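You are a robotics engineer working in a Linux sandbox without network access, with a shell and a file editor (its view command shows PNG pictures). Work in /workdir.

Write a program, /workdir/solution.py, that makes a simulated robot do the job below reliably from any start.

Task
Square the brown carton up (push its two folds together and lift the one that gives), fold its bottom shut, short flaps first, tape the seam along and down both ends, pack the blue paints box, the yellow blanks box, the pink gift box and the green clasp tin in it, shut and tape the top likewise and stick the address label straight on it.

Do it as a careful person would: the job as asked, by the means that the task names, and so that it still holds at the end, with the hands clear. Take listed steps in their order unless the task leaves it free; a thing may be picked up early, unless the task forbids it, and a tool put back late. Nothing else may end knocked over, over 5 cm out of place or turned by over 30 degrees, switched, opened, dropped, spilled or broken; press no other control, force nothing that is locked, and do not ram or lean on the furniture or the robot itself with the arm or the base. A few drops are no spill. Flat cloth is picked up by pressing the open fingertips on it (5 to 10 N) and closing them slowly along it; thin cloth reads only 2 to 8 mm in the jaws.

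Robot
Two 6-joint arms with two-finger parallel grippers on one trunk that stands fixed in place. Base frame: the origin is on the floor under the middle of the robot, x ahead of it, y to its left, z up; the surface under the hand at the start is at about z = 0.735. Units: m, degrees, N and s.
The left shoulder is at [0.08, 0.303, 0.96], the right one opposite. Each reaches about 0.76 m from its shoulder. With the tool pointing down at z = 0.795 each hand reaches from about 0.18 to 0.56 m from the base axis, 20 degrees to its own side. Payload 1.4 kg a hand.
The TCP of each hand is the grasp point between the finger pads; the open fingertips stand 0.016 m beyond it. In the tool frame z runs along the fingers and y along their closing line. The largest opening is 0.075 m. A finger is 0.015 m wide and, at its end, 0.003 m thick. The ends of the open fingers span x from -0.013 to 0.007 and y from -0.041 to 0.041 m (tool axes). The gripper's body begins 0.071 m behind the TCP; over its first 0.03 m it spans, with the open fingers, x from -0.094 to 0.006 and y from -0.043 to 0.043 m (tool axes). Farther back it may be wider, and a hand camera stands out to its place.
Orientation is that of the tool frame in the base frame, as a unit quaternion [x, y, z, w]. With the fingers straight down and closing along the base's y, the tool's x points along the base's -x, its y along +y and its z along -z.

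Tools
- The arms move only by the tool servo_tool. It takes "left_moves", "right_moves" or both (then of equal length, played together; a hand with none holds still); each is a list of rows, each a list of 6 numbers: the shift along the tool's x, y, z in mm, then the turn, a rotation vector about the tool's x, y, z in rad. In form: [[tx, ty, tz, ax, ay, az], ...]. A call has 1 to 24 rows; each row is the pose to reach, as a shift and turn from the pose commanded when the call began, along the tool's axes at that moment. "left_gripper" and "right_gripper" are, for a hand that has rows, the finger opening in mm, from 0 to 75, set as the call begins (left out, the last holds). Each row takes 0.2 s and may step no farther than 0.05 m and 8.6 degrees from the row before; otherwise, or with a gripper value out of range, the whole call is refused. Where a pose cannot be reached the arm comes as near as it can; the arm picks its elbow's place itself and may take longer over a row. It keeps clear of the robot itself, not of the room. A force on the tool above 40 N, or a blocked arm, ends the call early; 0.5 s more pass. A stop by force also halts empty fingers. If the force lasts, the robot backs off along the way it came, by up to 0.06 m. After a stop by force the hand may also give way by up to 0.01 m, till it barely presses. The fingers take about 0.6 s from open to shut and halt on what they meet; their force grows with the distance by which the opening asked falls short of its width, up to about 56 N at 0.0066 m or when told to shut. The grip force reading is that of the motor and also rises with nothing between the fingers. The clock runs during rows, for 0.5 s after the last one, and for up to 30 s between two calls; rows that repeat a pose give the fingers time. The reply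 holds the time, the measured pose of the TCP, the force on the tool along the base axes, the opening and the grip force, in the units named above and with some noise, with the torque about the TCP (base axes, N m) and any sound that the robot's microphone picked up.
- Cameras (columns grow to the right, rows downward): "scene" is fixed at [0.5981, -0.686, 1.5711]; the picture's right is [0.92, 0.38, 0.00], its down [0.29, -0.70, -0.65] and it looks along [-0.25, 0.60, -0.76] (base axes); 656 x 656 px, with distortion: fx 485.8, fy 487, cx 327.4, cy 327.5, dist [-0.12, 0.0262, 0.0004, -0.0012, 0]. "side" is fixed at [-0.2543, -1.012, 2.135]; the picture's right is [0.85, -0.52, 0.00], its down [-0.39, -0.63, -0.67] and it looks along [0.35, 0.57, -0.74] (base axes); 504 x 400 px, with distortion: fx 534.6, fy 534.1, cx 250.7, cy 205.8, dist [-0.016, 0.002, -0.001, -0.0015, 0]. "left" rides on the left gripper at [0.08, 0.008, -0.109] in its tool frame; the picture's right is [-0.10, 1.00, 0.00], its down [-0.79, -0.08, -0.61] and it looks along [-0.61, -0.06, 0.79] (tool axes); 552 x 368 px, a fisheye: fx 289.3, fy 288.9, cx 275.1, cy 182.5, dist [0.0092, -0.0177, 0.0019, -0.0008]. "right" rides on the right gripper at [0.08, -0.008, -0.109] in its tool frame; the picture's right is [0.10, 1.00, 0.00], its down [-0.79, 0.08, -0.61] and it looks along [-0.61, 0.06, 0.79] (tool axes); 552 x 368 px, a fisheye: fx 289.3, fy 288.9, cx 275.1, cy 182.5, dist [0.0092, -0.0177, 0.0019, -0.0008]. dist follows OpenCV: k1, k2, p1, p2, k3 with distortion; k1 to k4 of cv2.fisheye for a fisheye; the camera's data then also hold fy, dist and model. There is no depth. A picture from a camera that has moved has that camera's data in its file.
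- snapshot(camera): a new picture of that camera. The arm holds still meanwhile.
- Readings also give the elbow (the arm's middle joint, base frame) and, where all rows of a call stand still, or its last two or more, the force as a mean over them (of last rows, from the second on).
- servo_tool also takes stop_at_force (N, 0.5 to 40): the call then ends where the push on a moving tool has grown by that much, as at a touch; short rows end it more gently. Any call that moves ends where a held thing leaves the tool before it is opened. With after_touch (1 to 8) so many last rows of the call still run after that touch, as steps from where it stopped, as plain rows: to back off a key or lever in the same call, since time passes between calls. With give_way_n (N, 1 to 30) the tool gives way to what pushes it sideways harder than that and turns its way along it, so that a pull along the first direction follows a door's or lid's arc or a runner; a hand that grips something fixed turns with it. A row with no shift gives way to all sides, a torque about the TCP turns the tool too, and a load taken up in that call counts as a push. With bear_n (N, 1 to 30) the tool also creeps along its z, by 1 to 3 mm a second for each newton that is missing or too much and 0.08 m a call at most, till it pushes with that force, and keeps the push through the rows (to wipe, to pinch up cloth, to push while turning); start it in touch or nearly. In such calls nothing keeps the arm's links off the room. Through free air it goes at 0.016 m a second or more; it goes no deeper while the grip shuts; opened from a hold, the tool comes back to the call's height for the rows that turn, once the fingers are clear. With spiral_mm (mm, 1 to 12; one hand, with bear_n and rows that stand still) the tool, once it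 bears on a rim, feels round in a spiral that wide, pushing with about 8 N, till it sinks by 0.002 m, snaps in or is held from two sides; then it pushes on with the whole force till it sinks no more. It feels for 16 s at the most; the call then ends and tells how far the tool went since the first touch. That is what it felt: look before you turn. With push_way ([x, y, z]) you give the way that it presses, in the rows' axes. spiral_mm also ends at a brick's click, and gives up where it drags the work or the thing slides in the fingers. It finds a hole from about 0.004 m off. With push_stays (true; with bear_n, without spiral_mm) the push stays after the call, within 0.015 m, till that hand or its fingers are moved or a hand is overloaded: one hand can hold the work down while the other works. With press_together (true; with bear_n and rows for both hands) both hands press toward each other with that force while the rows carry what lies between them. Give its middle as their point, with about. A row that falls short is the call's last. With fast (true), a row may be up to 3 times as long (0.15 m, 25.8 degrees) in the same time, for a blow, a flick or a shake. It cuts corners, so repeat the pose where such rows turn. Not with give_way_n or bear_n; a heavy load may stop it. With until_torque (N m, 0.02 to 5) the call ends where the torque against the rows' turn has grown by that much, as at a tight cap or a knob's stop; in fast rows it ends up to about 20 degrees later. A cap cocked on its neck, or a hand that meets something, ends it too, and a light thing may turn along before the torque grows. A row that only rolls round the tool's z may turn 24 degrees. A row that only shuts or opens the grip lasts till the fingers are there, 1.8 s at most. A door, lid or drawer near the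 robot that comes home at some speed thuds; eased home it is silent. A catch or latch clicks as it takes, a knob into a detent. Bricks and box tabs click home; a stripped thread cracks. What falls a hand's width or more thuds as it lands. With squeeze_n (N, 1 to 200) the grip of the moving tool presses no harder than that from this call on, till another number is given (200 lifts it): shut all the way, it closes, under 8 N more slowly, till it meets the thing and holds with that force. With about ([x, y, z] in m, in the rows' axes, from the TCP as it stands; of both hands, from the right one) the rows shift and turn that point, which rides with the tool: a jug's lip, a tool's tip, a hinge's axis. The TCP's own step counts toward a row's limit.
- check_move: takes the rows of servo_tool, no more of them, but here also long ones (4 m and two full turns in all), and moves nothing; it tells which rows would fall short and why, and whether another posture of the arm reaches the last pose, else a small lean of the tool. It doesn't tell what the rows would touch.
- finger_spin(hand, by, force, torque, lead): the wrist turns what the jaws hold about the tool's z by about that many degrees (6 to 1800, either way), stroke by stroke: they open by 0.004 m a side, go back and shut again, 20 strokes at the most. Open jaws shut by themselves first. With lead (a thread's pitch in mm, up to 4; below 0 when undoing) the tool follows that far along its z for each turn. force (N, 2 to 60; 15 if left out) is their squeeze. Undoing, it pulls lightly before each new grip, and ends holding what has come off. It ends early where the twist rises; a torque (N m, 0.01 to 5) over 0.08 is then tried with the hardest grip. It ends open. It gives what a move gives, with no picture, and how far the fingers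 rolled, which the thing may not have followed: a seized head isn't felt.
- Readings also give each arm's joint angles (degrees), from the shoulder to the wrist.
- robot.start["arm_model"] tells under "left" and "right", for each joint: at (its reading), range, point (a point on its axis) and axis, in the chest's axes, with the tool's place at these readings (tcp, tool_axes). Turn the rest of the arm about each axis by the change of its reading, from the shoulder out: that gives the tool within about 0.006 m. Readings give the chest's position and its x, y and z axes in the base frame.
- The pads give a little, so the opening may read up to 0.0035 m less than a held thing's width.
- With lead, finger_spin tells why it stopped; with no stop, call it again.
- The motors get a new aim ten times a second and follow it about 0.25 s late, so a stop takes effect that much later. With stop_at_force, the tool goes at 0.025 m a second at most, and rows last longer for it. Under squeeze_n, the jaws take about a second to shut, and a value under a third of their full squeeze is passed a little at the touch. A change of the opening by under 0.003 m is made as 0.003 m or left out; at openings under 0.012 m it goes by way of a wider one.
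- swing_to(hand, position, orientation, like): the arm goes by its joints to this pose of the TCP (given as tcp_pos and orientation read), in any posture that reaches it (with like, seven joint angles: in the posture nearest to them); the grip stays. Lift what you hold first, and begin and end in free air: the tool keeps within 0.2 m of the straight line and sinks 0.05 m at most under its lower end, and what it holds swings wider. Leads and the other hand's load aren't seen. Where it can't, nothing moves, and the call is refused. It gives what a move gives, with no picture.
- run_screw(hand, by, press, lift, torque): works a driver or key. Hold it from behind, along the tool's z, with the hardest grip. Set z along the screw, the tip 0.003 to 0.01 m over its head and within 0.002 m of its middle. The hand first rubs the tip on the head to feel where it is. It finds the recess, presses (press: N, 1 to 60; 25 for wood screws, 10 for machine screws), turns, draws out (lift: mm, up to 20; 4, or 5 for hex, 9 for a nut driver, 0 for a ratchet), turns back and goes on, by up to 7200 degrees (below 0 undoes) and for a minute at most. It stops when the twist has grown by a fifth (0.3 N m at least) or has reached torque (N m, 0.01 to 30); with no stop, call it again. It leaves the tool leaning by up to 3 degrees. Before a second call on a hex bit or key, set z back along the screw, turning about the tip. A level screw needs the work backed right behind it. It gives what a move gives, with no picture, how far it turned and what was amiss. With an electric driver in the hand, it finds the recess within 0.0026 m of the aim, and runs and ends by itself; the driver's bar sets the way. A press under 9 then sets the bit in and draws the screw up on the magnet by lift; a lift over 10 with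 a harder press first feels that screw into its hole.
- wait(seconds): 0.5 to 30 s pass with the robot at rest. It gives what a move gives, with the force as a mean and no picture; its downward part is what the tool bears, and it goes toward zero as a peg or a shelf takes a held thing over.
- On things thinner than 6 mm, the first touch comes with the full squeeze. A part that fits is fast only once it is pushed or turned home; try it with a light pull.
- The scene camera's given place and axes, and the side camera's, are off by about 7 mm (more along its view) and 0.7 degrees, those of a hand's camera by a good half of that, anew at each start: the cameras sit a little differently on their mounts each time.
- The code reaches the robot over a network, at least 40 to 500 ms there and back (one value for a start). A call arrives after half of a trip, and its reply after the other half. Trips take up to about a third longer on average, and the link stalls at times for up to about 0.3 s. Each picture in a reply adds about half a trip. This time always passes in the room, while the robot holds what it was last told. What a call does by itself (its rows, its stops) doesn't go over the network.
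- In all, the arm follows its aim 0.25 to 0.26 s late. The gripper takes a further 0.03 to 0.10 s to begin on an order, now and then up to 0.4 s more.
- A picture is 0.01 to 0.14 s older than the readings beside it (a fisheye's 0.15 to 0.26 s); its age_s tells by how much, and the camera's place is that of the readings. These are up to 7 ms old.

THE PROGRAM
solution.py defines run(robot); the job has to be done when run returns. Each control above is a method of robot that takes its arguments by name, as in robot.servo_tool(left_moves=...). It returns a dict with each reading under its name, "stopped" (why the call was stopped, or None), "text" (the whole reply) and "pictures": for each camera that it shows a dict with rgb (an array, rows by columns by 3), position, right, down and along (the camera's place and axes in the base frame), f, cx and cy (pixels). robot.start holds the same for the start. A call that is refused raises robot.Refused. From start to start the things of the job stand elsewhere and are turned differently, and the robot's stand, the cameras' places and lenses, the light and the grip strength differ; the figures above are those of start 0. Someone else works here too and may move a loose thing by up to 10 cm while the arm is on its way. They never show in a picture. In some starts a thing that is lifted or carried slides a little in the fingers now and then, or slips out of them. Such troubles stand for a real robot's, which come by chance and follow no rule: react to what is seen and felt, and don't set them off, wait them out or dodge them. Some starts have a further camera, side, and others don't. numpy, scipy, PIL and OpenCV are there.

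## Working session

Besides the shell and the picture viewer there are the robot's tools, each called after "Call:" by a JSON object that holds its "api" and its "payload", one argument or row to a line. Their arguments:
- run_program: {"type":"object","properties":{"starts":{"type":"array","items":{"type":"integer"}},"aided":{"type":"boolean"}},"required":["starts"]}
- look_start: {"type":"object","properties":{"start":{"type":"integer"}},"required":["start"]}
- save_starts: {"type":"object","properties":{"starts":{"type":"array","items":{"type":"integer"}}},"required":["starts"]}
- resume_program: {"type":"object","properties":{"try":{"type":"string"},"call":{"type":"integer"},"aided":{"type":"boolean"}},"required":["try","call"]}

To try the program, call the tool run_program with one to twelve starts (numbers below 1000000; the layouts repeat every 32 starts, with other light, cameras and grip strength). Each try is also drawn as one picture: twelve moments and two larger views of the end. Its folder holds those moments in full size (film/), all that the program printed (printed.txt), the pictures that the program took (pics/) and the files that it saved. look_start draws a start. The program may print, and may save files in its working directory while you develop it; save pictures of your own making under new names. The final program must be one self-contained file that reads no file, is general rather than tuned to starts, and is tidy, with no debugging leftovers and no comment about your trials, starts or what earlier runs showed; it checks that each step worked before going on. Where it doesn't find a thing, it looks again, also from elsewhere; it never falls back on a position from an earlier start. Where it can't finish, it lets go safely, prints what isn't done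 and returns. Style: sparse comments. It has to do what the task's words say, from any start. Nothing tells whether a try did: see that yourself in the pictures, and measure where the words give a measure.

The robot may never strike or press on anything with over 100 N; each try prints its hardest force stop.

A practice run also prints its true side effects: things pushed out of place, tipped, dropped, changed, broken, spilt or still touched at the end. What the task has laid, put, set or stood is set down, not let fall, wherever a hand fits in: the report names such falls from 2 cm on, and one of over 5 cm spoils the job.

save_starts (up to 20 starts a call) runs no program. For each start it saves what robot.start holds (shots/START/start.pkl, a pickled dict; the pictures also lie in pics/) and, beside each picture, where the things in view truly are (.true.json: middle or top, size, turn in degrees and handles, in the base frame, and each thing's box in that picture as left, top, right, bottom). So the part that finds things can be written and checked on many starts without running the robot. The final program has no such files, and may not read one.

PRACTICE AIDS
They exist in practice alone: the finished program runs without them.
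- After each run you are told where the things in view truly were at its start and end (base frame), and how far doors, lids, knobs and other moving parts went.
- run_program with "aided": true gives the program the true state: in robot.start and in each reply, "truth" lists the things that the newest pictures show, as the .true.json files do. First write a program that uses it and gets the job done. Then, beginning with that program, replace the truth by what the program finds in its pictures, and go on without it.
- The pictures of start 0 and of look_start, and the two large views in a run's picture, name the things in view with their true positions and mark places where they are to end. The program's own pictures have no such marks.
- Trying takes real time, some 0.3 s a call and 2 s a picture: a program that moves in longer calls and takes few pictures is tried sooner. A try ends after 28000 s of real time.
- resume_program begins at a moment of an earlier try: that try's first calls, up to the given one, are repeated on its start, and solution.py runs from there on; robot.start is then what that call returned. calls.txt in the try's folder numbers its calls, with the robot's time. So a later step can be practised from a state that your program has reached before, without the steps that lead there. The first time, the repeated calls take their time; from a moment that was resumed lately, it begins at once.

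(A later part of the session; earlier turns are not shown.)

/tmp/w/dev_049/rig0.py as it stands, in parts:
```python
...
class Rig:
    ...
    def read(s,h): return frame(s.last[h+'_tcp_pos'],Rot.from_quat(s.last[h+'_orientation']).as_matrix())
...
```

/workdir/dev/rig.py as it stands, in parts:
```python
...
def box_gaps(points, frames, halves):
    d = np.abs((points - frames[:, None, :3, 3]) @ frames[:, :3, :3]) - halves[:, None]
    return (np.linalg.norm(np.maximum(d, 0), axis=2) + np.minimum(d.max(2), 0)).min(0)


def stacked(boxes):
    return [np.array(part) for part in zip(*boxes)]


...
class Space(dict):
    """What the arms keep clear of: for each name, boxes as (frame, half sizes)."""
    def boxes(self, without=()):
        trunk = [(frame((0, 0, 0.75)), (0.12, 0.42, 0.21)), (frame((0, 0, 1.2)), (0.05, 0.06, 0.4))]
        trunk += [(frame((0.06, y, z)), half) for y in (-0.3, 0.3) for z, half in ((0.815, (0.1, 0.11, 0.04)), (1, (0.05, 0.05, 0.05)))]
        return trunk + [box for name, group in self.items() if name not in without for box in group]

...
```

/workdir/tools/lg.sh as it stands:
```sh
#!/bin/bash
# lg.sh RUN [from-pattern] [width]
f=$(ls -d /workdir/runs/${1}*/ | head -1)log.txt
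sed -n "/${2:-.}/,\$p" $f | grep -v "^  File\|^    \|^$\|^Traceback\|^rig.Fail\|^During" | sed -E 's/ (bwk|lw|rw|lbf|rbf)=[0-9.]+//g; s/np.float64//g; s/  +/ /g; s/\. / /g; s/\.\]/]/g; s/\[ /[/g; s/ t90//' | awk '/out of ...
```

```bash
cd /workdir; cat dev/eyes.py
```

```text
from things import *
import itertools
from scipy.optimize import least_squares
from harness import say, traceback, keep, Spy  #dbg

CAMERA_SPREAD = vec(7, 7, 12, 0.7, 0.7, 0.7)
TRUNK = np.array([(x, y, 0.92, 0.075) for x in (-0.04, 0.05) for y in np.linspace(-0.36, 0.36, 13)]
                 + [(0, 0, z, 0.05) for z in np.arange(1, 1.7, 0.05)])
TABLE_TOP = grid(np.linspace(0.25, 0.7, 10), np.linspace(-0.5, 0.5, 21), TABLE).reshape(-1, 3)
# For each thing: the tint, height and size of the patch to look for, and by how many degrees it can be turned unnoticed.
SIGNS = {tint: (tint, size[2] / 2, 0.018, 0 if size[0] == size[1] else 180) for tint, size in GOODS.items()}
SIGNS.update(flat=('card', 0.01, 0.08, 360), gun=('red', 0.054, 0.025, 360), label=('white', LABEL_HIGH, 0.025, 360))
WORDS = {'flat': 'carton', 'gun': 'tape gun', 'label': 'address label', 'blue': 'blue paints box', 'yellow': 'yellow blanks box',
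         'pink': 'pink gift box', 'green': 'green clasp tin'}


def loose(x):
    return frame((x[0], x[1], TABLE + x[3]), rz(x[2]) @ rx(x[4]) @ ry(x[5]))


def loose_numbers(T):
    yaw, a, b = Rot.from_matrix(T[:3, :3]).as_euler('ZXY', degrees=True)
    return vec(T[0, 3], T[1, 3], yaw, T[2, 3] - TABLE, a, b)


def from_above(pics, tint, points):
    """The mean match of a tint at each of these points, and whether any picture shows it."""
    flat = points.reshape(-1, 3)
    shown = np.array([pic.shows(flat) for pic in pics])
    match = sum(sample(pic.tint(tint), pic.pixel(flat)) * s for pic, s in zip(pics, shown)) / shown.sum(0).clip(1)
    return match.reshape(points.shape[:2]), shown.any(0).reshape(points.shape[:2])


class Eyes(Rig):
    """The rig with its cameras, and where they last saw each thing as x, y and yaw."""

    def __init__(self, robot):
        super().__init__(robot)
        pictures = robot.start['pictures']
        self.fixed = {name: View(pictures[name]).T for name in ('scene', 'side') if name in pictures}
        self.askew, self.watching = {name: np.zeros(6) for name in self.fixed}, ['scene']
        self.mounts = {arm: inv(arm.read) @ View(pictures[arm.name]).T for arm in self.arms}
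        self.casts, self.seen, self.home = {}, {}, {}
        self.near, self.right, self.left = 0.2, -0.7, 0.7

    def bulk(self, arm, q):
        joints = forward(arm.side, q)[1]
        return np.vstack([arm.shape()(q), np.c_[np.linspace(joints[0], joints[2], 8), np.full(8, 0.04)]]) + (0, 0, 0, 0.012)

    def look(self, name):
        data = self.call('snapshot', camera=name)['pictures'][name]
        own = next((arm for arm in self.arms if arm.name == name), None)
        blind = [self.bulk(arm, arm.link(arm.motor, arm.way)) for arm in self.arms if arm is not own] + [TRUNK]
        if own:
            blind.append(placed(own.pose, np.vstack([hand_balls(own.width)[:30], own.cargo])) + (0, 0, 0, 0.002))
            T = own.pose @ self.mounts[own] @ twist(own.error[19:] * MM_DEG)
        else:
            T = self.fixed[name] @ twist(self.askew[name] * MM_DEG)
        pic = Picture(data, T, np.vstack(blind), self.casts.get(name))
        self.casts[name] = pic.cast
        self.robot.saw(name, pic)  #dbg
        return pic

    def overview(self):
        """A picture from each of the fixed cameras that are known to agree."""
        return [self.look(name) for name in self.watching]

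    def stand_aside(self, points, arms):
        """Draw these arms back to where they hide least of the points from the fixed cameras."""
        goals = {}
        for arm in arms:
            def cost(q):
                balls = self.bulk(arm, q)
                hidden = sum(behind(T[:3, 3], points, balls).mean() * share for T, share in zip(self.fixed.values(), (1, 0.4)))
                return hidden + 3e-4 * abs(q[0] - arm.aim[0]) + 10 * (self.space.ruler()(balls[:-9]) < 0.01)

            q = min((vec(arm.side * h, -12, 101, 78, 0, 0) for h in (0, 30, 60, 90, 110)), key=cost)
            if np.abs(q - arm.aim).max() > 5:
                goals[arm] = arm.stand(arm.error) @ forward(arm.side, q)[0]
        if goals:
            self.travel(goals)

    def roomy(self, arm, width=None, without=()):
        """A test of whether a pose is in reach by so many degrees and free by so many metres."""
        ruler, balls, other = self.space.ruler(without, TABLE - 1), arm.shape(width), self.other(arm).balls()

        def test(T, room, gap):
            if arm.room(T) < room:
                return False
            spheres = balls(arm.angles(T))
            return min(ruler(spheres), arm_gap(spheres, other)) > gap and (spheres[:, 2] - spheres[:, 3]).min() > TABLE
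        return test

    def find(self, name, pics, lie=FLAT):
        """Search all the table for a thing."""
        tint, high, size, period = SIGNS[name]
        if lie is not FLAT:
            high, period = at(lie, BULK[name][0][0])[2], period or 180
        points = grid(np.arange(self.near, self.near + 0.6, 0.01), np.arange(self.right, self.left, 0.01), TABLE + high)

        def blurred(tint, by):
            return cv2.GaussianBlur(from_above(pics, tint, points)[0], (0, 0), by * size / 0.01)

        score = blurred(tint, 1) * blurred('dark', 2) if name == 'label' else blurred(tint, 1) - blurred(tint, 2)
        peaks = np.nonzero((score == cv2.dilate(score, np.ones((7, 7)))) & (score > 0.3 * score.max()) & (score > 0.01))
        shape, fits = SHAPES[name].posed(lambda x: planar(x) @ lie), []
        for p in points[peaks][np.argsort(-score[peaks])[:3]]:
            for first in (0, 180)[:1 + (period > 180)]:
                x = seek(pics, shape, vec(p[0], p[1], first), 0.025 + size / 2, range(-90, 90, 12) if period else (0,))
                fits += [self.refit(name, pics, x + (0, 0, flip), 0.012, lie) for flip in (0, 180)[:1 + (name == 'flat')]]
        return max(fits, key=lambda fit: fit.count * fit.support, default=None)

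    def refit(self, name, pics, x, shift, lie=FLAT):
        shape, turns = SHAPES[name].posed(lambda x: planar(x) @ lie), SIGNS[name][3] > 0 or lie is not FLAT
        fit = Fit(pics, shape, seek(pics, shape, x, shift, (-8, -4, 0, 4, 8) if turns else (0,)), (0.02, 0.02, 10 * turns))
        fit.lie = lie
        return fit

    def viewpoints(self, arm, target, count):
        """Poses as unlike each other as may be from which a hand's camera sees the target."""
        chance, roomy, poses = np.random.default_rng(1), self.roomy(arm), []
        for _ in range(1500):
            R = rz(chance.uniform(-130, 130)) @ ry(chance.uniform(-60, 15)) @ rx(chance.uniform(-35, 35)) @ DOWN
            eye = target - R @ unit((-0.4, 0, 0.92)) * chance.uniform(0.24, 0.34)
            T = frame(eye - R @ self.mounts[arm][:3, 3], R)
            if eye[2] - target[2] > 0.19 and roomy(T, 8, 0.025):
                poses.append(T)
        angles = np.array([arm.angles(T) for T in poses]) * (1, 1, 1, 1, 1, 0.5)
        chosen = [int(np.argmin(np.abs(angles - angles.mean(0)).sum(1)))] if poses else []
        while 0 < len(chosen) < min(count, len(poses)):
            chosen.append(int(cdist(angles, angles[chosen]).min(1).argmax()))
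        return [poses[i] for i in chosen]

    def sighting(self, name, arm=None):
        """Where a camera makes the flat carton appear, with the whitening for that."""
        pic, shape = self.look(name), SHAPES['flat'].posed(loose)
        x = seek([pic], shape, np.r_[self.seen['flat'], 0, 0, 0], 0.06, range(-9, 10, 3))
        x = x if arm else seek([pic], shape, x, 0.025, (-3, 0, 3))
        fit = Fit([pic], shape, x, (0.03, 0.03, 5, 0.02, 4, 4), (14, 9, 6, 4, 3, 2.5) if arm else (6, 4, 3, 2.5))
        say('  sighting', name, fit.x, round(fit.support, 2), fit.count)  #dbg
        if fit.support < 0.55 or fit.count < (50 if arm else 30):
            return []
        floor = vec(1e-3, 1e-3, 0.25, 1e-3, 0.3, 0.3) * (1 if arm else 0.5)
        white = np.linalg.inv(np.linalg.cholesky(np.linalg.inv(fit.sureness + 1e-6 * np.eye(6)) + np.diag(floor ** 2)))
        return [(name, pic.T, (arm.motor, arm.way) if arm else None, fit.x, white)]

    def adjust(self, sightings):
        """Settle the errors of arms and cameras so that all sightings agree on the flat carton."""
        arms, cameras = {arm.name: arm for arm in self.arms}, len(self.fixed)
        means, spreads = np.r_[ERROR_MEAN, ERROR_MEAN, np.zeros(6 * cameras)], np.r_[ERROR_SPREAD, ERROR_SPREAD, np.tile(CAMERA_SPREAD, cameras)]

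        def errors(z):
            return dict(zip([*arms, *self.fixed], np.split(means + z[3:] * spreads, np.cumsum([len(ERROR_MEAN)] * 2 + [6]))))

        def misses(z):
            e, carton, out = errors(z), planar(z[:3]), [z[3:]]
            for name, assumed, joints, x, white in sightings:
                if joints:
                    T = arms[name].hand(*joints, e[name]) @ self.mounts[arms[name]] @ twist(e[name][19:] * MM_DEG)
                else:
                    T = self.fixed[name] @ twist(e[name] * MM_DEG)
                d = loose_numbers(assumed @ inv(T) @ carton) - x
                d = white @ np.r_[d[:2], wrap(d[2]), d[3:]]
                out.append(d / (1 + d @ d / 30) ** 0.25)
            return np.concatenate(out)

        z = least_squares(misses, np.r_[self.seen['flat'], np.zeros(len(spreads))], x_scale='jac', max_nfev=12).x
        say('  adjusted', z[:3], 'misses', np.linalg.norm(misses(z)[len(spreads):].reshape(-1, 6), axis=1).round(1), 'prior', (z[3:] ** 2).sum().round())  #dbg
        self.seen['flat'], self.space['flat'] = z[:3], bulk_of('flat', z[:3])
        self.askew, self.watching = errors(z), [sighting[0] for sighting in sightings if sighting[0] in self.fixed]
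        for arm in self.arms:
            arm.error = self.askew.pop(arm.name)
            arm.aim = arm.link(arm.motor, arm.way)

    def measure_table(self, pics):
        """Find the table's edges, and fence off the wall at its left end."""
        xs, ys = np.arange(0.1, 0.95, 0.005), np.arange(-0.8, 0.8, 0.005)
        table, shown = from_above(pics, 'table', grid(xs, ys, TABLE))

        def extent(values, axis):
            bare = (table.sum(axis) > 0.3 * shown.sum(axis)) & (shown.sum(axis) > 12)
            return values[cv2.morphologyEx(bare.astype(np.uint8), cv2.MORPH_OPEN, np.ones((5, 1))).ravel() > 0][[0, -1]]

        self.near, (self.right, self.left) = extent(xs, 1)[0], extent(ys, 0)
        if self.near < 0.17:
            # The floor has the table's colour, but not its brightness.
            points = grid(xs[12:64], ys[60:-60], TABLE)
            greys = [np.log(sample(pic.grey, pic.pixel(points))) for pic in pics]
            self.near = xs[13 + sum(np.abs(grey[3:] - grey[:-3]).clip(0, 0.15).sum(1) for grey in greys).argmax()]
        self.space['wall'] = [(frame((0.5, self.left + 0.1, 1)), (1, 0.1, 1))]

    def fence_board(self, pic):
        """Fence off the board at the back of the table, whose foot lies just before its lowest row of drawings."""
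        points = grid(np.arange(self.near + 0.3, 0.95, 0.005), np.arange(-0.4, 0.4, 0.005), TABLE)
        prints = points[from_above([pic], 'card', points)[0] > 0.3]
        known, rays = stacked([box for name, x in self.seen.items() for box in bulk_of(name, x)]), pic.T[:3, 3] - prints
        for high in (0, 0.03, 0.06):
            free = box_gaps(prints + rays * high / rays[:, 2:], *known) > 0.018
            prints, rays = prints[free], rays[free]
        prints = prints[(cdist(prints, prints) < 0.012).sum(1) > 9]
        board, half = frame((self.near + 0.42, 0, TABLE)), 0.4
        if len(prints) > 60:
            first = prints[np.argsort(prints[:, 0])[:len(prints) // 2]].mean(0)
            R = max((rz(a) for a in range(-16, 17, 2)), key=lambda R: ((prints - first) @ R)[:, 0].min())
            depth, across, _ = (prints @ R).T
            row = across[depth < depth.min() + 0.04]
            board, half = frame(R @ (depth.min() - 0.025, (row.min() + row.max()) / 2, TABLE), R), max(0.23, 0.42 - np.ptp(row) / 2 - 0.03)
        self.space['board'] = [(board @ frame(R=ry(15)) @ frame((0.1, 0, 0.15)), (0.1, half, 0.17))]

    def note_down(self, name, fit, least=0.6, shown=0.55):
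        """Keep what was seen of a thing if enough of its outline bears it out."""
        if fit is None or fit.support < least or fit.count < 25 or fit.shown < shown:
            say('  not', name, fit and (fit.x, round(fit.support, 2), fit.count, round(fit.shown, 2)))  #dbg
            return False
        self.seen[name], self.space[name] = vec(*fit.x[:2], wrap(fit.x[2])), bulk_of(name, fit.x, fit.lie)
        self.robot.judge(name, fit)  #dbg
        return True

    def peer(self, arm, target):
        """A picture from the hand's camera, taken from as nearly above the target as the arm can get."""
        roomy, best = self.roomy(arm), (-np.inf, None)
        facing = heading(target - (0.06, 0.3 * arm.side, 0))
        for yaw, pitch, off, far in itertools.product((0, -30, 30), (-15, 0, 15, 30), (15, 28, 42), (0.27, 0.34)):
            R = down(facing + yaw, pitch)
            T = frame(target - R @ (ry(-off)[:, 2] * far + self.mounts[arm][:3, 3]), R)
            if roomy(T, 5, 0.03):
                best = max(best, (-abs(pitch + off) - abs(yaw) / 4 - 100 * far + min(off, 28), T), key=lambda b: b[0])
        if best[1] is None:
            return None
        self.travel({arm: best[1]})
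        self.settle(arm, tolerance=1)
        return self.look(arm.name)

    def glances(self, pics, hints):
        """Pictures of the fixed cameras, together and singly, then also of the hands' from the hinted places and all round."""
        yield pics
        yield from ([pic] for pic in pics if len(pics) > 1)
        for x, y in hints[::-1] + [(self.near + x, y) for y in (0.35, 0.1, -0.15, -0.4) for x in (0.1, 0.3)]:
            arm = self.L if y > 0 else self.R
            pic = None if arm.held or arm.push.any() else self.peer(arm, vec(x, y, TABLE))
            if pic:
                yield [pic]
                self.stand_aside(vec(x, y, TABLE)[None], [arm])
                yield self.overview()

    def search(self, name, pics=None, lies=(FLAT,)):
        """Find a thing wherever it is, and tell in which of these ways it lies."""
        hints = [self.seen[name][:2]] if name in self.seen else []
        for group in self.glances(pics or self.overview(), hints):
            fits = [fit for fit in (self.find(name, group, lie) for lie in lies) if fit]
            fit = max(fits, key=lambda fit: fit.count * fit.support ** 2 * (1 + 0.15 * (fit.lie is FLAT)), default=None)
            len(lies) > 1 and say('  lies', *['%.2f/%d' % (f.support, f.count) for f in fits])  #dbg
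            if self.note_down(name, fit, 0.7 if name in GOODS and not group[0].fisheye else 0.58):
                return fit.lie
            if fit and fit.count > 5 and all(np.hypot(*(fit.x[:2] - hint)) > 0.05 for hint in hints):
                hints.append(fit.x[:2])
        raise Failure(f'the {WORDS[name]} cannot be found')

    def get_bearings(self):
        """Learn the errors of arms and cameras from views of the flat carton, then find everything."""
        self.space['unknown'] = [(frame((0.6, 0, TABLE)), (0.42, 1, 0.095)), (frame((0.75, 0, 1)), (0.13, 0.4, 0.1))]
        self.space['wall'] = [(frame((0.5, 0.6, 1)), (1, 0.1, 1))]
        self.stand_aside(TABLE_TOP, self.arms)
        fits = {name: self.find('flat', [self.look(name)]) for name in self.fixed}
        self.watching = [max(fits, key=lambda name: fits[name].support * fits[name].shown + 0.2 * (name == 'scene') if fits[name] else 0)]
        self.search('flat')
        sightings = [sighting for name in self.fixed for sighting in self.sighting(name)]
        for arm in self.arms:
            for T in self.viewpoints(arm, vec(*self.seen['flat'][:2], TABLE), 9):
                self.travel({arm: T})
                self.settle(arm, tolerance=1)
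                sightings += self.sighting(arm.name, arm)
            self.stand_aside(TABLE_TOP, [arm])
        before = self.seen['flat']
        self.search('flat')
        if np.abs((self.seen['flat'] - before) / (0.005, 0.005, 1.5)).max() > 1:
            raise Failure('the carton was moved')
        if any(sum(s[0] in names for s in sightings) < least for names, least in ((self.fixed, 1), (['left'], 3), (['right'], 3))):
            raise Failure('the cameras do not see the carton')
        self.adjust(sightings)
        pics = self.overview()
        self.measure_table(pics)
        for name in ('label', 'gun', *GOODS):
            self.search(name, pics)
        self.fence_board(pics[0])
        del self.space['unknown']
```

```bash
cd /workdir; cat tools/dry.py | head -150
```

```text
"""kinematic dry run with ideal tracking and an oracle for the eyes: dry.py module Class 'statements' [layouts]"""
import sys,os,importlib; sys.path.insert(0,'/workdir/dev'); os.makedirs('/tmp/dry',exist_ok=True); os.chdir('/tmp/dry')
from vt import *
import harness,traceback
M=importlib.import_module(sys.argv[1]); globals().update({k:v for k,v in vars(M).items() if not k.startswith('__')})
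LAY=pickle.load(open('/workdir/dev/layouts.pkl','rb'))
class Dry:
    class Refused(Exception): pass
    def __init__(s,n): s.start=start(n); s.n=0; s.rows=0; s.w={}; s.low={}
    def reading(s):
        r=dict(stopped=None,text='heard: rip, snap')
        for a in s.g.arms:
            q=a.aim; T=forward(a.side,q)[0]; n=a.name
            r.update({n+'_tcp_pos':T[:3,3],n+'_orientation':Rot.from_matrix(T[:3,:3]).as_quat(),n+'_joint angles':[-a.side*q[0],q[1],0,q[2],q[3],90+a.side*q[4],-a.side*q[5]],n+'_grip_width':s.w.get(n,.07),n+'_ft_force':(0,0,0)})
        return r
    def servo_tool(s,**k):
        s.n+=1; s.rows+=2.5+max(len(k.get(n+'_moves',())) for n in ('left','right'))
        who='/'.join([x.name for x in traceback.extract_stack() if x.name not in ('<module>','attempt','send','move','travel','settle','bear','grip','servo_tool','call','<genexpr>','<listcomp>')][-1:])
        for a in s.g.arms:
            if a.name+'_gripper' in k: s.w[a.name]=max(k[a.name+'_gripper']/1000,s.g.expect)
            if a.name+'_moves' in k:
                b=a.balls(); fixed=[x for n in ('wall','board','label') for x in s.g.space[n]]
                for what,gap,lim in (('fixed',clearance(fixed,b),0.004),('trunk',clearance(Space().boxes(),b),-.012),('arm',arm_gap(b,s.g.other(a).balls()),-.01),('room',a.room(a.goal)/1000,-.001)):
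                    if gap<lim: key=f'{who}:{a.name[0]}:{what}'; s.low[key]=min(s.low.get(key,1),round(gap*1000))
        return s.reading()
    def wait(s,**k): return s.reading()
    def peek(s): return ''
    def gun(s,*a): return ''
class Oracle(getattr(M,sys.argv[2])):
    expect=.002
    def look(s,name): return None
    def overview(s): return [None]
    def refit(s,name,pics,x,shift): return x
    def note_down(s,name,x,*a): return True
    def search(s,*a): pass
    def check_on(s,*a): pass
    def withdraw(s,arms): s.robot.low['FAIL '+' '.join(traceback.format_exc().split('\n')[-2].split()[1:])+'@'+'/'.join(f.name for f in traceback.extract_tb(sys.exc_info()[2])[1:3])]=1
    def take(s,arm,name,hold):
        s.expect=M.GRIP_WIDTH[name]-.001
        try: super().take(arm,name,hold)
        finally: s.expect=.002
    def watch(s,shape,x,*a,**k): return np.array(x,float)
    def see_tube(s):
        x=np.r_[s.seen['flat'],0,M.OPEN]; s.space['flat']=carton_bulk(tube(x),OPEN,OPEN); s.stand_aside(filling(s.space['flat'])[:,:3],s.arms); return x
    def __getattr__(s,n): raise AttributeError(n)
exec(open('/workdir/tools/oracle_more.py').read())
for n in map(int,sys.argv[4:]) if sys.argv[4:] else range(32):
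    d=Dry(n); g=d.g=Oracle(d); seen,space,g.near,g.right,g.left=LAY[n]; g.seen=dict(seen); g.space.update(space); t=time.time(); err=''
    for a in g.arms: a.error=a.error*0; a.aim=vec(0,-12,101,78,0,0)
    for a in g.arms: a.note(d.reading()); a.rebase()
    try: exec(sys.argv[3])
    except Exception: err=traceback.format_exc()[-(700 if sys.argv[4:] else 0):] if sys.argv[4:] else 'EXC '+traceback.format_exc().split('\n')[-2]+'@'+'/'.join(f.name for f in traceback.extract_tb(sys.exc_info()[2])[2:5])
    print(n,'%ds/%ds'%(d.rows*.2,time.time()-t),*[f'{k}={v}' for k,v in d.low.items()],err,flush=True)
```

```bash
cd /workdir; cat dev/seal.py
```

```text
from setup import *

TOP, ROLLER_RADIUS, SEAM_SPAN, LONG_RADIUS = 0.053, 0.012, 0.042, 0.057
END = HALF_LONG + CARD / 2


def hinge(B, wall):
    """The frame of an upper flap's crease, x outward and z up, by the heading of its wall in the carton's frame."""
    return B @ frame(R=rz(wall)) @ frame((HALF_SHORT, 0, 0.051) if wall % 180 else (HALF_LONG, 0, 0.047))


def on_flap(H, angle, radius, along, gap):
    return at(H, ry(-angle) @ vec(gap, along, radius))


def inward(H, angle):
    return -H[:3, :3] @ ry(-angle)[:, 0]


def on_short(B, arm, angle, gap=0.003, radius=None):
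    H = hinge(B, 90 - 90 * arm.side)
    R = ry(np.interp(angle, (130, 150, 172), (25, 8, -10))) @ down(-90 * arm.side, 5 * (arm.side < 0))
    radius = radius or np.interp(angle, (45, 120, 150), (0.06, 0.05, 0.058))
    return arm.within(tip(on_flap(H, angle, radius, 0.025 * arm.side, gap), H[:3, :3] @ R), 1)


def on_near(B, angle, gap=0.002):
    H = hinge(B, 90)
    return tip(on_flap(H, angle, LONG_RADIUS, 0.012, gap), H[:3, :3] @ down(180, np.interp(angle, (0, 90), (70, 45))))


def round_far(B, angle, ahead=0):
    return tip(on_flap(hinge(B, -90), angle, 0.05, 0.068, 0), B[:3, :3] @ rx(-angle - ahead) @ down(180, 55))


def on_far(B, angle):
    return tip(on_flap(hinge(B, -90), angle, LONG_RADIUS, 0.068, 0.002), B[:3, :3] @ down(180, 55), TIP + (0, 0.025, 0))


def on_seam(B, lean=30):
    return B @ tip((0.07, 0, TOP), down(180, lean))


def gun_at(B, x, z, tilt):
    """The tape gun with its roller at x along the seam and z over it, and its handle tilted up from the way ahead."""
    return B @ frame((x, 0, TOP + z), ry(180 - tilt) @ rx(-90)) @ frame(-ROLLER)


def on_wall(middle, outward, arm, reach):
    """The shut fingertips against the wall that faces the heading outward."""
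    n = rz(outward)[:, 0]
    return arm.within(tip(middle + n * reach, turn(np.cross(UP, n), 18) @ down(outward - 90 * arm.side + 15 * (arm.side < 0), 35)))


class Sealing(Setup):
    """Shutting and taping the flaps that are uppermost."""

    def turn_carton(self, yaw):
        """Clasp the standing carton by two fingertips, turn it towards a heading as far as the hands go and centre it on the bench."""
        B = self.box
        now = heading(B[:3, 0])
        axis = wrap(now - 95, 90) + 95
        half = (HALF_SHORT if round((now - axis) / 90) % 2 else HALF_LONG) + 0.005
        by = np.clip(wrap(yaw - now + 120) - 120, 42 - axis, 140 - axis)
        to = frame((*self.bench[:2, 3], B[2, 3]), rz(now + by))

        def clasp(s, gap=0.0, high=0.0):
            middle = up(blend(B, to, s), 0.03 + high)[:3, 3]
            return {arm: on_wall(middle, axis + s * by + 90 - 90 * arm.side, arm, half + gap) for arm in self.arms}

        def squeeze(s, force):
            return {arm: -arm.side * force * rz(axis + s * by)[:, 0] for arm in self.arms}

        self.travel(clasp(0, 0.03, 0.06), {arm: 0 for arm in self.arms})
        self.move(clasp(0, 0.02))
        self.move(clasp(0), step=0.006, push=squeeze(0, 1))
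        self.bear(squeeze(0, 5))
        self.tell('clasp', *self.arms)  #dbg
        n = 1 + int(abs(by) / 31)
        for k in range(n):
            way = [clasp(s) for s in (k + np.arange(1, 5) / 4) / n]
            self.move({arm: [poses[arm] for poses in way] for arm in self.arms}, step=0.015, swing=9, push=squeeze((k + 1) / n, 5))
            self.place_carton(blend(B, to, (k + 1) / n), self.upper, self.lower)
        self.tell('turned', *self.arms)  #dbg
        self.bear(squeeze(1, 0))
        self.move(clasp(1, 0.02))
        self.move(clasp(1, 0.03, 0.06))

    def set_straight(self, yaw, slack=1.0):
        """Bring the standing carton to the bench with this heading."""
        for _ in range(7):
            B = self.see_carton()
            if abs(wrap(heading(B[:3, 0]) - yaw)) < 7 * slack and apart(up(self.bench, B[2, 3] - TABLE), B)[0] < 0.02 * slack:
                return B
            self.turn_carton(yaw)
        raise Failure('the carton does not turn')

    def spread_long(self):
        """Bend the long flaps outward from inside, for if they lean in they block the short ones."""
        (L, R), B = self.arms, self.set_straight(SEAM)

        def inside(angle, high=0.0):
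            return {arm: arm.within(tip(on_flap(hinge(B, -90 * arm.side), angle, LONG_RADIUS, 0, -0.005) + high * UP,
                                        B[:3, :3] @ down(85 + 90 * arm.side, 55))) for arm in self.arms}

        clear = np.clip(max(self.upper[2:]) + 20, 22, 40)
        self.travel(inside(clear, 0.05), {L: 0, R: 0})
        self.move(inside(clear), step=0.015)
        self.move(inside(-5), step=0.008)
        for force in (2, 3.5, 5, 6.5, 8):
            self.move(inside(-18), step=0.008, rows=2, push={arm: -arm.side * force * B[:3, 1] for arm in self.arms})
            self.tell(('spread', force), L, R)  #dbg
            if (L.lag - R.lag) @ B[:3, 1] < 0.004:
                break
        self.move(inside(10), step=0.012, push={L: NONE, R: NONE})
        self.move(inside(10, 0.05))
        self.place_carton(B, (*self.upper[:2], -2, -2), self.lower)

    def shut_short(self, limit):
        """Fold both short flaps in beyond level, so that they stay; limit is how far the goods let the right one go."""
        self.spread_long()
        B, arms = self.see_carton(loose=6), self.arms
        first = {arm: min(angle, 75) for arm, angle in zip(arms, self.upper)}
        self.travel({arm: arm.within(up(on_short(B, arm, first[arm], 0.025), 0.03)) for arm in arms}, {arm: 0 for arm in arms})
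        self.move({arm: on_short(B, arm, first[arm], 0.025) for arm in arms})
        self.settle(*arms)
        for angles, force in (((0, 15, 30, 45), 2), ((60, 75, 90), 2.5), ((105, 120, 135), 3), ((150,), 4.5), ((172,), 4.5)):
            ways = {arm: np.clip(angles, first[arm], most) for arm, most in zip(arms, (172, limit))}
            self.move({arm: [on_short(B, arm, a) for a in way] for arm, way in ways.items()}, step=0.01,
                      push={arm: force * inward(hinge(B, 90 - 90 * arm.side), way[-1]) for arm, way in ways.items()})
            self.tell(angles[-1], *arms)  #dbg
            if max(np.linalg.norm(arm.lag) for arm in arms) > 0.03:
                raise Failure('a short flap does not go down')
        self.move({arm: on_short(B, arm, 110, radius=0.05) for arm in arms}, step=0.015, push={arm: NONE for arm in arms})
        self.move({arm: on_short(B, arm, 80, 0.085, 0.03) for arm in arms})
        self.shear = np.clip(self.shear, -2, 2)
        self.see_carton((94, np.interp(limit, (112, 172), (62, 94)), *self.upper[2:]), 6)

    def twist_far(self, B, start, push):
        """Break the crease of the pinched far flap by turning the hand, and hold it half folded."""
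        self.move({self.L: [round_far(B, a, 3) for a in np.linspace(min(start + 10, 55), 55, 5)] + [round_far(B, 38)]},
                  step=0.008, swing=5, push={self.L: push})
        self.tell('twist', self.L)  #dbg

    def fold(self, arm, H, pose, angle, force, brace):
        """Push a long flap over, square to its face and as hard as it takes, and hold it down; the other hand keeps the carton in place."""
        other, radius = self.other(arm), LONG_RADIUS
        rest = other.lag
        for _ in range(14):
            aim, way = min(angle + 18, 90), inward(H, angle + np.interp(angle, (15, 50), (-5, 9)))
            ahead = at(pose(angle), arm.contact) + way * np.radians(aim - angle) * LONG_RADIUS
            push = force * way + np.clip(np.interp(angle, (30, 60), (70, 300)) * (LONG_RADIUS - radius), -3, 3) * inward(H, angle - 90)
            self.move({arm: tip(ahead, pose(aim)[:3, :3], arm.contact), other: other.goal}, step=0.008, rows=2,
                      push={arm: push, other: push * (-1, -1, 0) - brace * UP})
            x, _, z = at(inv(H), arm.touch - (other.lag - rest) * (1, 1, 0))
            angle, radius = np.degrees(np.arctan2(-x, z)), np.hypot(x, z)
            self.tell((round(force, 1), round(angle), round(radius * 1000)), arm, other)  #dbg
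            force = np.clip(force + np.clip((aim - angle - 5) / 6, -2, 2), 2, 11)
            if radius < 0.025 or angle > 76 and radius < 0.066:
                break
        if radius < 0.025 or angle < 66:
            raise Failure('a long flap does not go down')
        flat = shifted(pose(90), (arm.touch - at(pose(90), arm.contact)) * (1, 1, 0))
        self.move({arm: flat, other: other.goal}, rows=2, push={arm: -12 * UP, other: -brace * UP})
        self.tell('flat', arm, other)  #dbg
        if abs(arm.lag[2]) > 0.018:
            raise Failure('a long flap does not go down')

    def press_far(self, B, angle):
        """Press the half folded far flap down with one finger, while the right hand holds the near one."""
        L, R = self.arms
        L.contact = TIP + (0, 0.025, 0)
        self.move({L: on_far(B, 30), R: R.goal}, swing=5, push={L: NONE, R: -12 * UP}, jaws={L: 0.05})
        B = self.see_carton((90, 90, 90, max(28, angle - 5)), 4, shift=0.025, least=0.45)
        self.fold(L, hinge(B, -90), lambda angle: on_far(B, angle), 30, 3, 12)
        if L.lag[2] > 0.007:
            # The flap's edge may be resting on the right hand's fingertips.
            self.move({L: L.goal, R: shifted(R.goal, 0.012 * B[:3, 1])}, rows=4, push={L: -11 * UP - B[:3, 1], R: 3.5 * B[:3, 1] - 11 * UP})
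            self.move({L: L.goal, R: shifted(R.goal, R.lag * (1, 1, 0))}, rows=2, push={L: -11 * UP, R: -12 * UP})
            self.tell('room', L, R)  #dbg
        L.contact = TIP
        return B

    def shut_long(self, packed):
        """Fold the long flaps down, the near one against the pinched far one, and leave the left hand holding the seam."""
        L, R = self.arms
        B = self.see_carton(loose=6)
        near, far = np.clip(self.upper[2:], -15, 52)
        pinning = R.within(B @ tip((-0.065, 0.02, 0.042), down(0, 45)))
        self.travel({L: L.within(round_far(B, far) @ frame((0, 0, -0.065))), R: R.within(up(pinning, 0.075)) if packed else on_near(B, near, 0.025)},
                    {L: 0.05 if far < 25 else 0.03, R: 0 if packed else 0.07})
        self.settle(L, R)
        self.move({L: round_far(B, far), R: pinning if packed else R.goal}, step=0.012, push={R: -3 * UP * packed})
        self.grip(L, 0, rows=3)
        self.tell('pinch', L, R)  #dbg
        if not 0.0012 < L.width < 0.006:
            raise Failure('the far flap is not pinched')
        if packed:
            self.twist_far(B, far, -3 * UP)
            self.move({R: R.within(up(pinning, 0.033) @ frame((0, 0, -0.07)))}, push={R: NONE})
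            self.place_carton(B, (90, 90, near, 38), self.lower)
            self.travel({R: on_near(B, near, 0.025)}, {R: 0.07})
        self.move({R: on_near(B, near)}, step=0.008)
        self.fold(R, hinge(B, 90), lambda angle: on_near(B, angle), near, 4 if near < 20 else 2, 1.5)
        if not packed:
            self.twist_far(B, far, -UP)
        B = self.press_far(B, far)
        self.move({L: on_seam(B, 55)}, rows=3, push={L: -10 * UP}, jaws={L: SEAM_SPAN})
        self.move({L: L.goal, R: R.goal}, rows=3, push={L: -13 * UP, R: NONE})
        self.move({R: shifted(R.goal, (-0.02, -0.1, 0.06))})

    def hold_seam(self):
        """Press the long flaps down, one under each finger of the left hand, once their creases are broken."""
        L, T = self.L, on_seam(self.box)
        self.travel({L: up(T, 0.06)}, {L: 0.066})
        self.move({L: up(T, 0.018)}, step=0.008, push={L: -2 * UP})
        self.move({L: T}, rows=5, jaws={L: SEAM_SPAN}, push={L: -9 * UP})

    def lay_strip(self, stop):
        """Roll tape up the right end and along the seam to x = stop, and cut it; the left hand holds the carton until the roller nears it."""
        (L, R), B = self.arms, self.box
        X, wall, held = B[:3, 0], -END - ROLLER_RADIUS, L.goal

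        def roll(x, z, tilt=112, along=0.0, lift=0.0, **options):
            goals, push = {R: gun_at(B, x, z, tilt) @ R.hold}, {R: along * X + lift * UP}
            if L.push.any():
                goals[L], push[L] = held, -along * X - 16 * UP
            self.heard = ''
            self.move(goals, push=push, **options)
            self.tell_gun(B, (x, z, tilt, along, lift))  #dbg
            return at(inv(B), R.touch) - TOP * UP

        self.travel({R: gun_at(B, wall - 0.04, 0.02, 115) @ R.hold})
        roll(wall - 0.03, -0.045)
        for depth in (0, 0.008, 0.016, 0.024, 0.032):
            off = roll(wall + depth, -0.045, along=1, step=0.008, rows=2)[0] - wall
            if R.pressing @ X > 1.3:
                break
        else:
            raise Failure('the roller does not meet the carton')
        lever = np.cross(R.pose[:3, 2], R.touch - R.pose[:3, 3]) @ X
        self.load(R, 'gun', R.hold @ frame(R=rz(np.degrees(off / lever))))
        roll(wall - 0.006, -0.056, rows=2)
        roll(wall, -0.052, along=2, rows=2)
        roll(wall, -0.046, along=5.5, lift=0.5, rows=3)
        roll(wall, -0.012, along=5.5, lift=0.5, step=0.007)
        if 'rip' not in self.heard:
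            roll(wall - 0.03, -0.012)
            raise Failure('the tape does not take hold')
        for z in (0.002, 0.008, 0.015, 0.023, 0.032):
            if roll(wall + 0.002, z, along=3.5, lift=0.5, step=0.005)[0] > wall + 0.011:
                break
        else:
            raise Failure('the roller does not get over the edge')
        x = max(at(inv(B), R.touch)[0], -0.1)
        roll(x, ROLLER_RADIUS, along=0.5, lift=-2, step=0.008)
        roll(x + 0.005, ROLLER_RADIUS, along=0.5, lift=-5.5, rows=2)
        roll(-0.02, ROLLER_RADIUS, 100, 0.5, -5.5, step=0.009)
        laid = 'rip' in self.heard
        if stop > -0.02:
            self.bear({L: NONE}, rows=3)
            self.move({L: L.within(shifted(L.goal, 0.09 * X + 0.04 * UP))})
            self.stand_aside(at(B, TOP * UP)[None], [L])
            roll(stop, ROLLER_RADIUS, 90, 0.5, -5.5, step=0.009)
        roll(stop + 0.003, ROLLER_RADIUS, 115, lift=-3)
        roll(stop + 0.003, ROLLER_RADIUS, 126, lift=-3)
        roll(stop - 0.02, 0.09, 110)
        if not laid:
            raise Failure('the tape does not run')

    def tell_gun(self, B, what):  #dbg
        say(self.robot.n, 'roll', vec(*what) * (1000, 1000, 1, 1, 1), 'at', ((at(inv(B), self.R.touch) - TOP * UP) * 1000).round(0), 'P', (self.R.pressing @ B[:3, :3]).round(1), self.heard, self.robot.gun(self.R, B))  #dbg

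    def tape_end(self, stop, packed=False):
        """Lay one strip from the right end, after shutting the long flaps if they stand open."""
        self.park_gun()
        shut = self.see_flaps()
        self.set_straight(SEAM, 1.6)
        if min(self.upper[2:]) < 38:
            self.shut_long(packed)
        else:
            self.hold_seam()
        self.move({self.L: on_seam(self.box)}, rows=3, push={self.L: -16 * UP})
        self.tell('hold', self.L)  #dbg
        self.place_carton(self.box, SHUT, self.lower)
        if abs(self.L.lag[2]) > 0.012 or not (shut or self.held_shut()):
            raise Failure('the long flaps are not shut')
        self.see_carton(shift=0.02, least=0.45)
        self.spot = self.park
        self.take(self.R, 'gun', FOR_TAPING)
        self.checkpoint('gun')  #dbg
        self.lay_strip(stop)
        self.park_gun()
        if self.L.push.any():
            self.bear({self.L: NONE})
            self.move({self.L: up(self.L.goal, 0.04)})
        if not self.see_flaps():
            raise Failure('the tape does not hold the flaps')
        if not self.taped(stop):
            raise Failure('the tape does not cover the seam')
        self.rub_down([self.box @ frame((x, 0, TOP)) for x in (-0.082, -0.092, -0.102)], 0.026)

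    def taped(self, stop):
        """Whether the fixed cameras show tape over the seam as far as x = stop, and down the right end if that faces them."""
        pics, across = self.overview(), (-0.058, 0.058, -0.006, 0.006)
        seam, end = grid(np.linspace(-0.098, stop, 12), across, TOP), grid(TOP - vec(0.015, 0.022, 0.029), across, -END)[..., ::-1]
        for P, outward, least in ((at(self.box, seam), UP, 0.05), (at(self.box, end), -self.box[:3, 0], 0.015)):
            verdicts = []
            for pic in pics:
                sight = pic.T[:3, 3] - P[0, 0]
                shown = pic.shows(P.reshape(-1, 3)).reshape(-1, 4).all(1) & (unit(sight) @ outward > 0.25)
                depth = np.linalg.norm(sample(pic.chroma, pic.pixel(P)), axis=2)[shown]
                gain = depth[:, 2:].min(1) - depth[:, :2].min(1)
                say('  tape', (gain * 100).round())  #dbg
                verdicts += [np.mean(gain > least) > 0.6] if len(gain) > 2 else []
            if verdicts and not any(verdicts):
                return False
        return True

    def rub_down(self, spots, width):
        """Press the right hand's fingertips on these spots, one after another."""
        R = self.R
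        poses = [R.within(spot @ tip(NONE, down(0, 35))) for spot in spots]
        if apart(R.goal, poses[0])[0] > 0.1:
            self.travel({R: R.within(up(poses[0], 0.04))}, {R: width})
        for T in poses:
            self.move({R: [up(T, 0.012), T]}, step=0.012, jaws={R: width})
            self.bear({R: -6 * UP})
            self.move({R: up(T, 0.012)}, rows=2, push={R: NONE})
        self.move({R: R.within(up(R.goal, 0.03))})

    def flap_fits(self, pics, shift, reaches=(9, 6, 4, 3, 2.5)):
        """The standing carton with each long flap as it was or sprung back; in the last fit they are folded farthest."""
        shape, fits = carton_shape(lambda x: planar(x, self.box[2, 3]), self.lower), []
        for near, far in itertools.product(*[(45, 90) if angle > 80 else (0, 45) for angle in self.upper[2:]]):
            x = np.r_[self.box[:2, 3], heading(self.box[:3, 0]), self.shear, self.upper[:2], near, far]
            x = seek(pics, shape, x, shift, np.arange(-3, 4) * shift * 100)
            for k in (6, 7):
                angles = (90,) if x[k] == 90 else x[k] + np.arange(-20, 21, 8)
                x = max((np.r_[x[:k], angle, x[k + 1:]] for angle in angles), key=lambda x: likeness(pics, shape, x))
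            fits.append(Fit(pics, shape, x, (0.03, 0.03, 10, 2, 5, 5, 5, 5), reaches))
        say('  flaps', *['%d,%d:%.2f/%d' % (*f.x[6:], f.support, f.count) for f in fits])  #dbg
        return fits

    def see_flaps(self):
        """Find the standing carton and tell whether its long flaps stay shut."""
        self.stand_aside(filling(self.space['carton'])[:, :3], self.arms)
        x = max(self.flap_fits(self.overview(), 0.06), key=lambda fit: fit.support + (fit.count - np.abs(fit.x[4:] - self.upper).sum()) / 2000).x
        self.place_carton(planar(x, self.box[2, 3]), x[4:], self.lower)
        self.see_carton(loose=5)
        return min(self.upper[2:]) > 80

    def held_shut(self):
        """Whether the hands' cameras show both long flaps lying flat."""
        supports = sum(vec(*(fit.support for fit in self.flap_fits([self.look(arm.name)], 0.03, (14, 9, 6, 4, 3, 2.5)))) for arm in self.arms)
        return supports[-1] > supports.max() - 0.18

    def seal(self, packed):
        """Shut the flaps that are uppermost and tape them with two strips that overlap, one from each end."""
        self.attempt(self.shut_short, 112 if packed else 172, tries=4)
        self.checkpoint('short')  #dbg
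        self.attempt(self.tape_end, 0.055, packed, tries=4)
        self.checkpoint('strip')  #dbg
        self.attempt(self.set_straight, SEAM - 180)
        self.place_carton(self.box @ frame(R=rz(180)), SHUT, self.lower)
        self.checkpoint('round')  #dbg
        self.attempt(self.tape_end, -0.02, tries=4)
```

```bash
cd /workdir; python3 - <<'E'
import re
s=open('tools/dry.py').read()
s=s.replace("s.low[key]=min(s.low.get(key,1),round(gap*1000))","s.low[key]=min(s.low.get(key,1),round(gap*1000)); os.environ.get('V') and what in os.environ['V'] and print('   ',key,round(gap*1000),a.aim.round(0),(lambda bx:(lambda d:(d.argmin()-len(b),b[d.argmin()]))(box_gaps(b[:,:3],*stacked(bx))-b[:,3]))(fixed if what=='fixed' else Space().boxes()))")
open('tools/dry.py','w').write(s)
E
V=fixed,trunk python3 tools/dry.py work Job "$(cat /tmp/all.txt); 
print(g.squaring,g.park,g.home['gun'],g.near)" 5 6 19 11 26 | cut -c1-200 | grep -v peel_label:l:fixed\  | head -30
```

```text
    stand_up:r:trunk -20 [ 70.  15. 149. -45. -31. -68.] (np.int64(-13), array([ 0.129, -0.054,  0.975,  0.038]))
[ 0.415 -0.02  20.   ] [  0.28  -0.38 -95.  ] [ 0.494 -0.326 -1.958] 0.19000000000000009
5 990s/12s stand_up:r:trunk=-20 shut_short:l:arm=-18 shut_short:r:arm=-18 peel_label:l:fixed=-7 
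    lower_to:r:fixed -1 [  1.  53.  74.  53.   0. -10.] (np.int64(-19), array([ 0.693, -0.287,  0.777,  0.029]))
    lower_to:r:fixed -1 [  1.  53.  74.  53.   0. -10.] (np.int64(-19), array([ 0.693, -0.287,  0.777,  0.029]))
    lower_to:r:fixed -4 [  1.  54.  75.  51.   0. -10.] (np.int64(-19), array([ 0.693, -0.287,  0.765,  0.029]))
    lower_to:r:fixed -5 [  1.  55.  75.  50.   0. -10.] (np.int64(-19), array([ 0.693, -0.287,  0.759,  0.029]))
    lower_to:r:fixed -7 [  1.  56.  75.  49.   0. -10.] (np.int64(-19), array([ 0.693, -0.287,  0.753,  0.029]))
    lower_to:r:fixed -8 [  1.  56.  75.  48.   0. -10.] (np.int64(-19), array([ 0.693, -0.287,  0.748,  0.029]))
    lower_to:r:fixed -9 [  1.  57.  76.  48.   0. -10.] (np.int64(-19), array([ 0.693, -0.287,  0.743,  0.029]))
[ 0.45 -0.02  0.  ] [  0.43  -0.44 -80.  ] [ 0.589 -0.256 10.46 ] 0.3400000000000002
6 994s/11s shut_short:l:arm=-18 shut_short:r:arm=-18 lower_to:r:fixed=-9 peel_label:l:fixed=-6 
    stand_up:r:trunk -17 [ 74.  27. 124. -22. -50. -51.] (np.int64(-13), array([0.135, 0.046, 0.975, 0.038]))
    lower_to:r:fixed -5 [-22.  32. 113.  35.   0. -11.] (np.int64(-15), array([ 0.55 , -0.458,  0.777,  0.029]))
    lower_to:r:fixed -5 [-22.  32. 113.  35.   0. -11.] (np.int64(-15), array([ 0.55 , -0.458,  0.777,  0.029]))
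    lower_to:r:fixed -8 [-22.  33. 114.  33.   0. -11.] (np.int64(-15), array([ 0.55 , -0.458,  0.765,  0.029]))
    lower_to:r:fixed -10 [-22.  34. 114.  32.   0. -11.] (np.int64(-15), array([ 0.55 , -0.458,  0.759,  0.029]))
    lower_to:r:fixed -11 [-22.  35. 114.  30.   0. -11.] (np.int64(-15), array([ 0.55 , -0.458,  0.753,  0.029]))
    lower_to:r:fixed -13 [-22.  36. 114.  29.   0. -11.] (np.int64(-15), array([ 0.55 , -0.458,  0.748,  0.029]))
    lower_to:r:fixed -14 [-22.  37. 114.  29.   0. -11.] (np.int64(-15), array([ 0.55 , -0.458,  0.743,  0.029]))
[ 0.415 -0.02   0.   ] [   0.31   -0.56 -110.  ] [  0.46   -0.416 -10.664] 0.24000000000000013
19 1025s/12s stand_up:r:trunk=-17 shut_short:l:arm=-18 shut_short:r:arm=-18 lower_to:r:fixed=-14 peel_label:l:fixed=-6 
[ 0.44 -0.02 10.  ] [   0.28   -0.56 -110.  ] [  0.424  -0.398 -11.635] 0.19000000000000009
11 1022s/13s shut_short:l:arm=-18 shut_short:r:arm=-18 peel_label:l:fixed=-3 
    take:l:fixed 2 [ -8.  32. 101.  19.  27. -40.] (np.int64(-27), array([0.544, 0.317, 0.822, 0.016]))
[ 0.44 -0.02  0.  ] [  0.31  -0.38 -80.  ] [ 0.46  -0.263  6.59 ] 0.24000000000000013
26 1033s/12s take:l:fixed=1 shut_short:l:arm=-18 shut_short:r:arm=-18 peel_label:l:fixed=-6 
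```

```bash
cd /workdir; ls runs/082_start132/ck runs/082_start132/snaps | tr '\n' ' ' | cut -c1-1500; echo; tools/lg.sh 082_start132 "checkpoint 518" 200 30; grep -n "^52[0-9] " runs/082_start132/trace.txt | cut -c1-220 | head
```

```text
runs/082_start132/ck: 146.pkl 179.pkl 252.pkl 303.pkl 342.pkl 366.pkl 415.pkl 447.pkl 475.pkl 518.pkl 72.pkl 97.pkl  runs/082_start132/snaps: 0003_scene.pkl 0003_scene.png 0004_side.pkl 0004_side.png 0005_scene.pkl 0005_scene.png 0006_scene.pkl 0006_scene.png 0007_side.pkl 0007_side.png 0010_left.pkl 0010_left.png 0013_left.pkl 0013_left.png 0016_left.pkl 0016_left.png 0020_left.pkl 0020_left.png 0023_left.pkl 0023_left.png 0026_left.pkl 0026_left.png 0030_left.pkl 0030_left.png 0034_left.pkl 0034_left.png 0037_left.pkl 0037_left.png 0042_right.pkl 0042_right.png 0045_right.pkl 0045_right.png 0048_right.pkl 0048_right.png 0052_right.pkl 0052_right.png 0055_right.pkl 0055_right.png 0058_right.pkl 0058_right.png 0061_right.pkl 0061_right.png 0064_right.pkl 0064_right.png 0067_right.pkl 0067_right.png 0070_scene.pkl 0070_scene.png 0071_scene.pkl 0071_scene.png 0072_side.pkl 0072_side.png 0073_scene.pkl 0073_scene.png 0074_side.pkl 0074_side.png 0079_right.pkl 0079_right.png 0097_right.pkl 0097_right.png 0099_scene.pkl 0099_scene.png 0100_side.pkl 0100_side.png 0108_scene.pkl 0108_scene.png 0109_side.pkl 0109_side.png 0110_scene.pkl 0110_scene.png 0111_side.pkl 0111_side.png 0112_scene.pkl 0112_scene.png 0113_side.pkl 0113_side.png 0135_scene.pkl 0135_scene.png 0136_side.pkl 0136_side.png 0147_scene.pkl 0147_scene.png 0148_side.pkl 0148_side.png 0157_scene.pkl 0157_scene.png 0158_side.pkl 0158_side.png 0161_scene.pkl 0161_scene.png 0162_side.pkl 0162_side.png 0174_scene.pkl 0174_

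== checkpoint 518 yellow
slide pink [-0.075 0.049 0 ] [-8.591 78.918 37.33 14.109 0.333 -0.335]
529 saw pink [0.762 0.2 32.968] 0.92/55 err [-8.3 4.9 1 ]
slide pink [-0.075 0.049 0 ] [-8.589 78.947 37.271 14.139 0.333 -0.335]
540 saw pink [0.762 0.2 32.701] 0.88/53 err [-9.1 4.9 0.7]
slide pink [-0.075 0.049 0 ] [-8.589 79.033 37.096 14.229 0.333 -0.335]
551 saw pink [0.762 0.2 32.861] 0.88/53 err [-8.9 4.9 0.9]
slide pink [-0.075 0.049 0 ] [-8.588 79.124 36.909 14.325 0.333 -0.335]
562 saw pink [0.762 0.2 32.977] 0.87/52 err [-8.9 4.9 1 ]
!! stow ('pink',) the pink gift box cannot be taken
slide pink [-0.075 0.049 0 ] [-8.587 79.162 36.831 14.365 0.333 -0.335]
575 saw pink [0.762 0.2 32.967] 0.87/52 err [-8.9 4.9 1 ]
slide pink [-0.075 0.049 0 ] [-8.587 79.171 36.812 14.374 0.333 -0.335]
586 saw pink [0.762 0.2 33.054] 0.90/54 err [-8.7 4.9 1.1]
slide pink [-0.075 0.049 0 ] [-8.585 79.276 36.598 14.484 0.332 -0.335]
597 saw pink [0.762 0.2 33.306] 0.87/52 err [-8.7 4.8 1.3]
slide pink [-0.075 0.049 0 ] [-8.593 79.283 36.583 14.492 0.333 -0.335]
608 saw pink [0.763 0.2 33.167] 0.87/52 err [-8.4 4.8 1.2]
!! stow ('pink',) the pink gift box cannot be taken
slide pink [-0.075 0.049 0 ] [-8.59 79.402 36.339 14.617 0.332 -0.335]
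621 saw pink [0.763 0.2 33.277] 0.90/54 err [-8.2 4.7 1.3]
slide pink [-0.075 0.049 0 ] [-8.59 79.545 36.046 14.767 0.332 -0.335]
632 saw pink [0.763 0.2 33.182] 0.87/52 err [-9 4.8 1.2]
slide pink [-0.075 0.049 0 ] [-8.582 79.639 35.853 14.866 0.332 -0.334]
643 saw pink [0.763 0.2 33.244] 0.87/52 err [-8.9 4.7 1.2]
slide pink [-0.075 0.049 0 ] [-8.589 79.705 35.718 14.935 0.332 -0.334]
654 saw pink [0.763 0.2 33.131] 0.90/54 err [-8.7 4.7 1.1]
!! stow ('pink',) the pink gift box cannot be taken
slide pink [-0.075 0.049 0 ] [-8.587 79.804 35.515 15.038 0.332 -0.334]
667 saw pink [0.763 0.2 33.274] 0.85/51 err [-8.7 4.7 1.3]
548:521 521 fetch/slide/travel l 18 ok q [-9. 63. 58.  9.  0. -0.] dq [ 0.2  0.5 -0.1  1.7  0.1  0.6] push [0. 0. 0.] P [ 1.4 -0.6  0. ] F [0.5 1.8 1. ] w 0.0
549:522 522 fetch/slide/move l 6 ok q [-9. 79. 37. 14.  0. -0.] dq [ 0.4 -1.7 -0.  -4.4  0.4 -0.3] push [0. 0. 0.] P [-3.8 -0.1 -0.8] F [-9.5  1.8  5.5] w 0.0
550:523 523 slide/bear/move l 2 ok q [-9. 79. 37. 14.  0. -0.] dq [ 0.4  0.1  0.4 -2.9  0.4 -0.3] push [-0.  -0.  -3.5] P [-5.7  0.1 -0.5] F [-2.7  0.3  4.2] w 0.0
551:524 524 fetch/slide/move l 8 ok q [-4. 57. 83. -9. -3.  2.] dq [0.2 1.8 1.  4.8 0.4 0. ] push [-0.8  0.5 -3.5] P [0.2 0.  0. ] F [ 6.1 -1.8 -3.3] w 0.0
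552:525 525 slide/bear/move l 2 ok q [-4. 57. 83. -9. -3.  2.] dq [ 0.2  0.1  0.8  0.4 -0.4  0.1] push [0. 0. 0.] P [ 0.1 -0.2  0.7] F [ 3.3 -0.2 -3. ] w 0.0
553:526 526 fetch/slide/move l 2 ok q [-4. 51. 82. -2. -3.  2.] dq [ 0.2 -0.3 -0.2 -1.3 -0.4  0.2] push [0. 0. 0.] P [-0.5 -0.2 -0.7] F [-0.6 -0.3 -1. ] w 0.0
554:527 527 slide/stand_aside/travel l 13 ok q [  0. -12. 101.  78.   0.   0.] dq [ 0.5 -0.7 -0.   0.2  0.2  0.6] push [0. 0. 0.] P [ 0.7 -0.8 -2.4] F [ 1.4 -0.2  1.2] w 0.0
```

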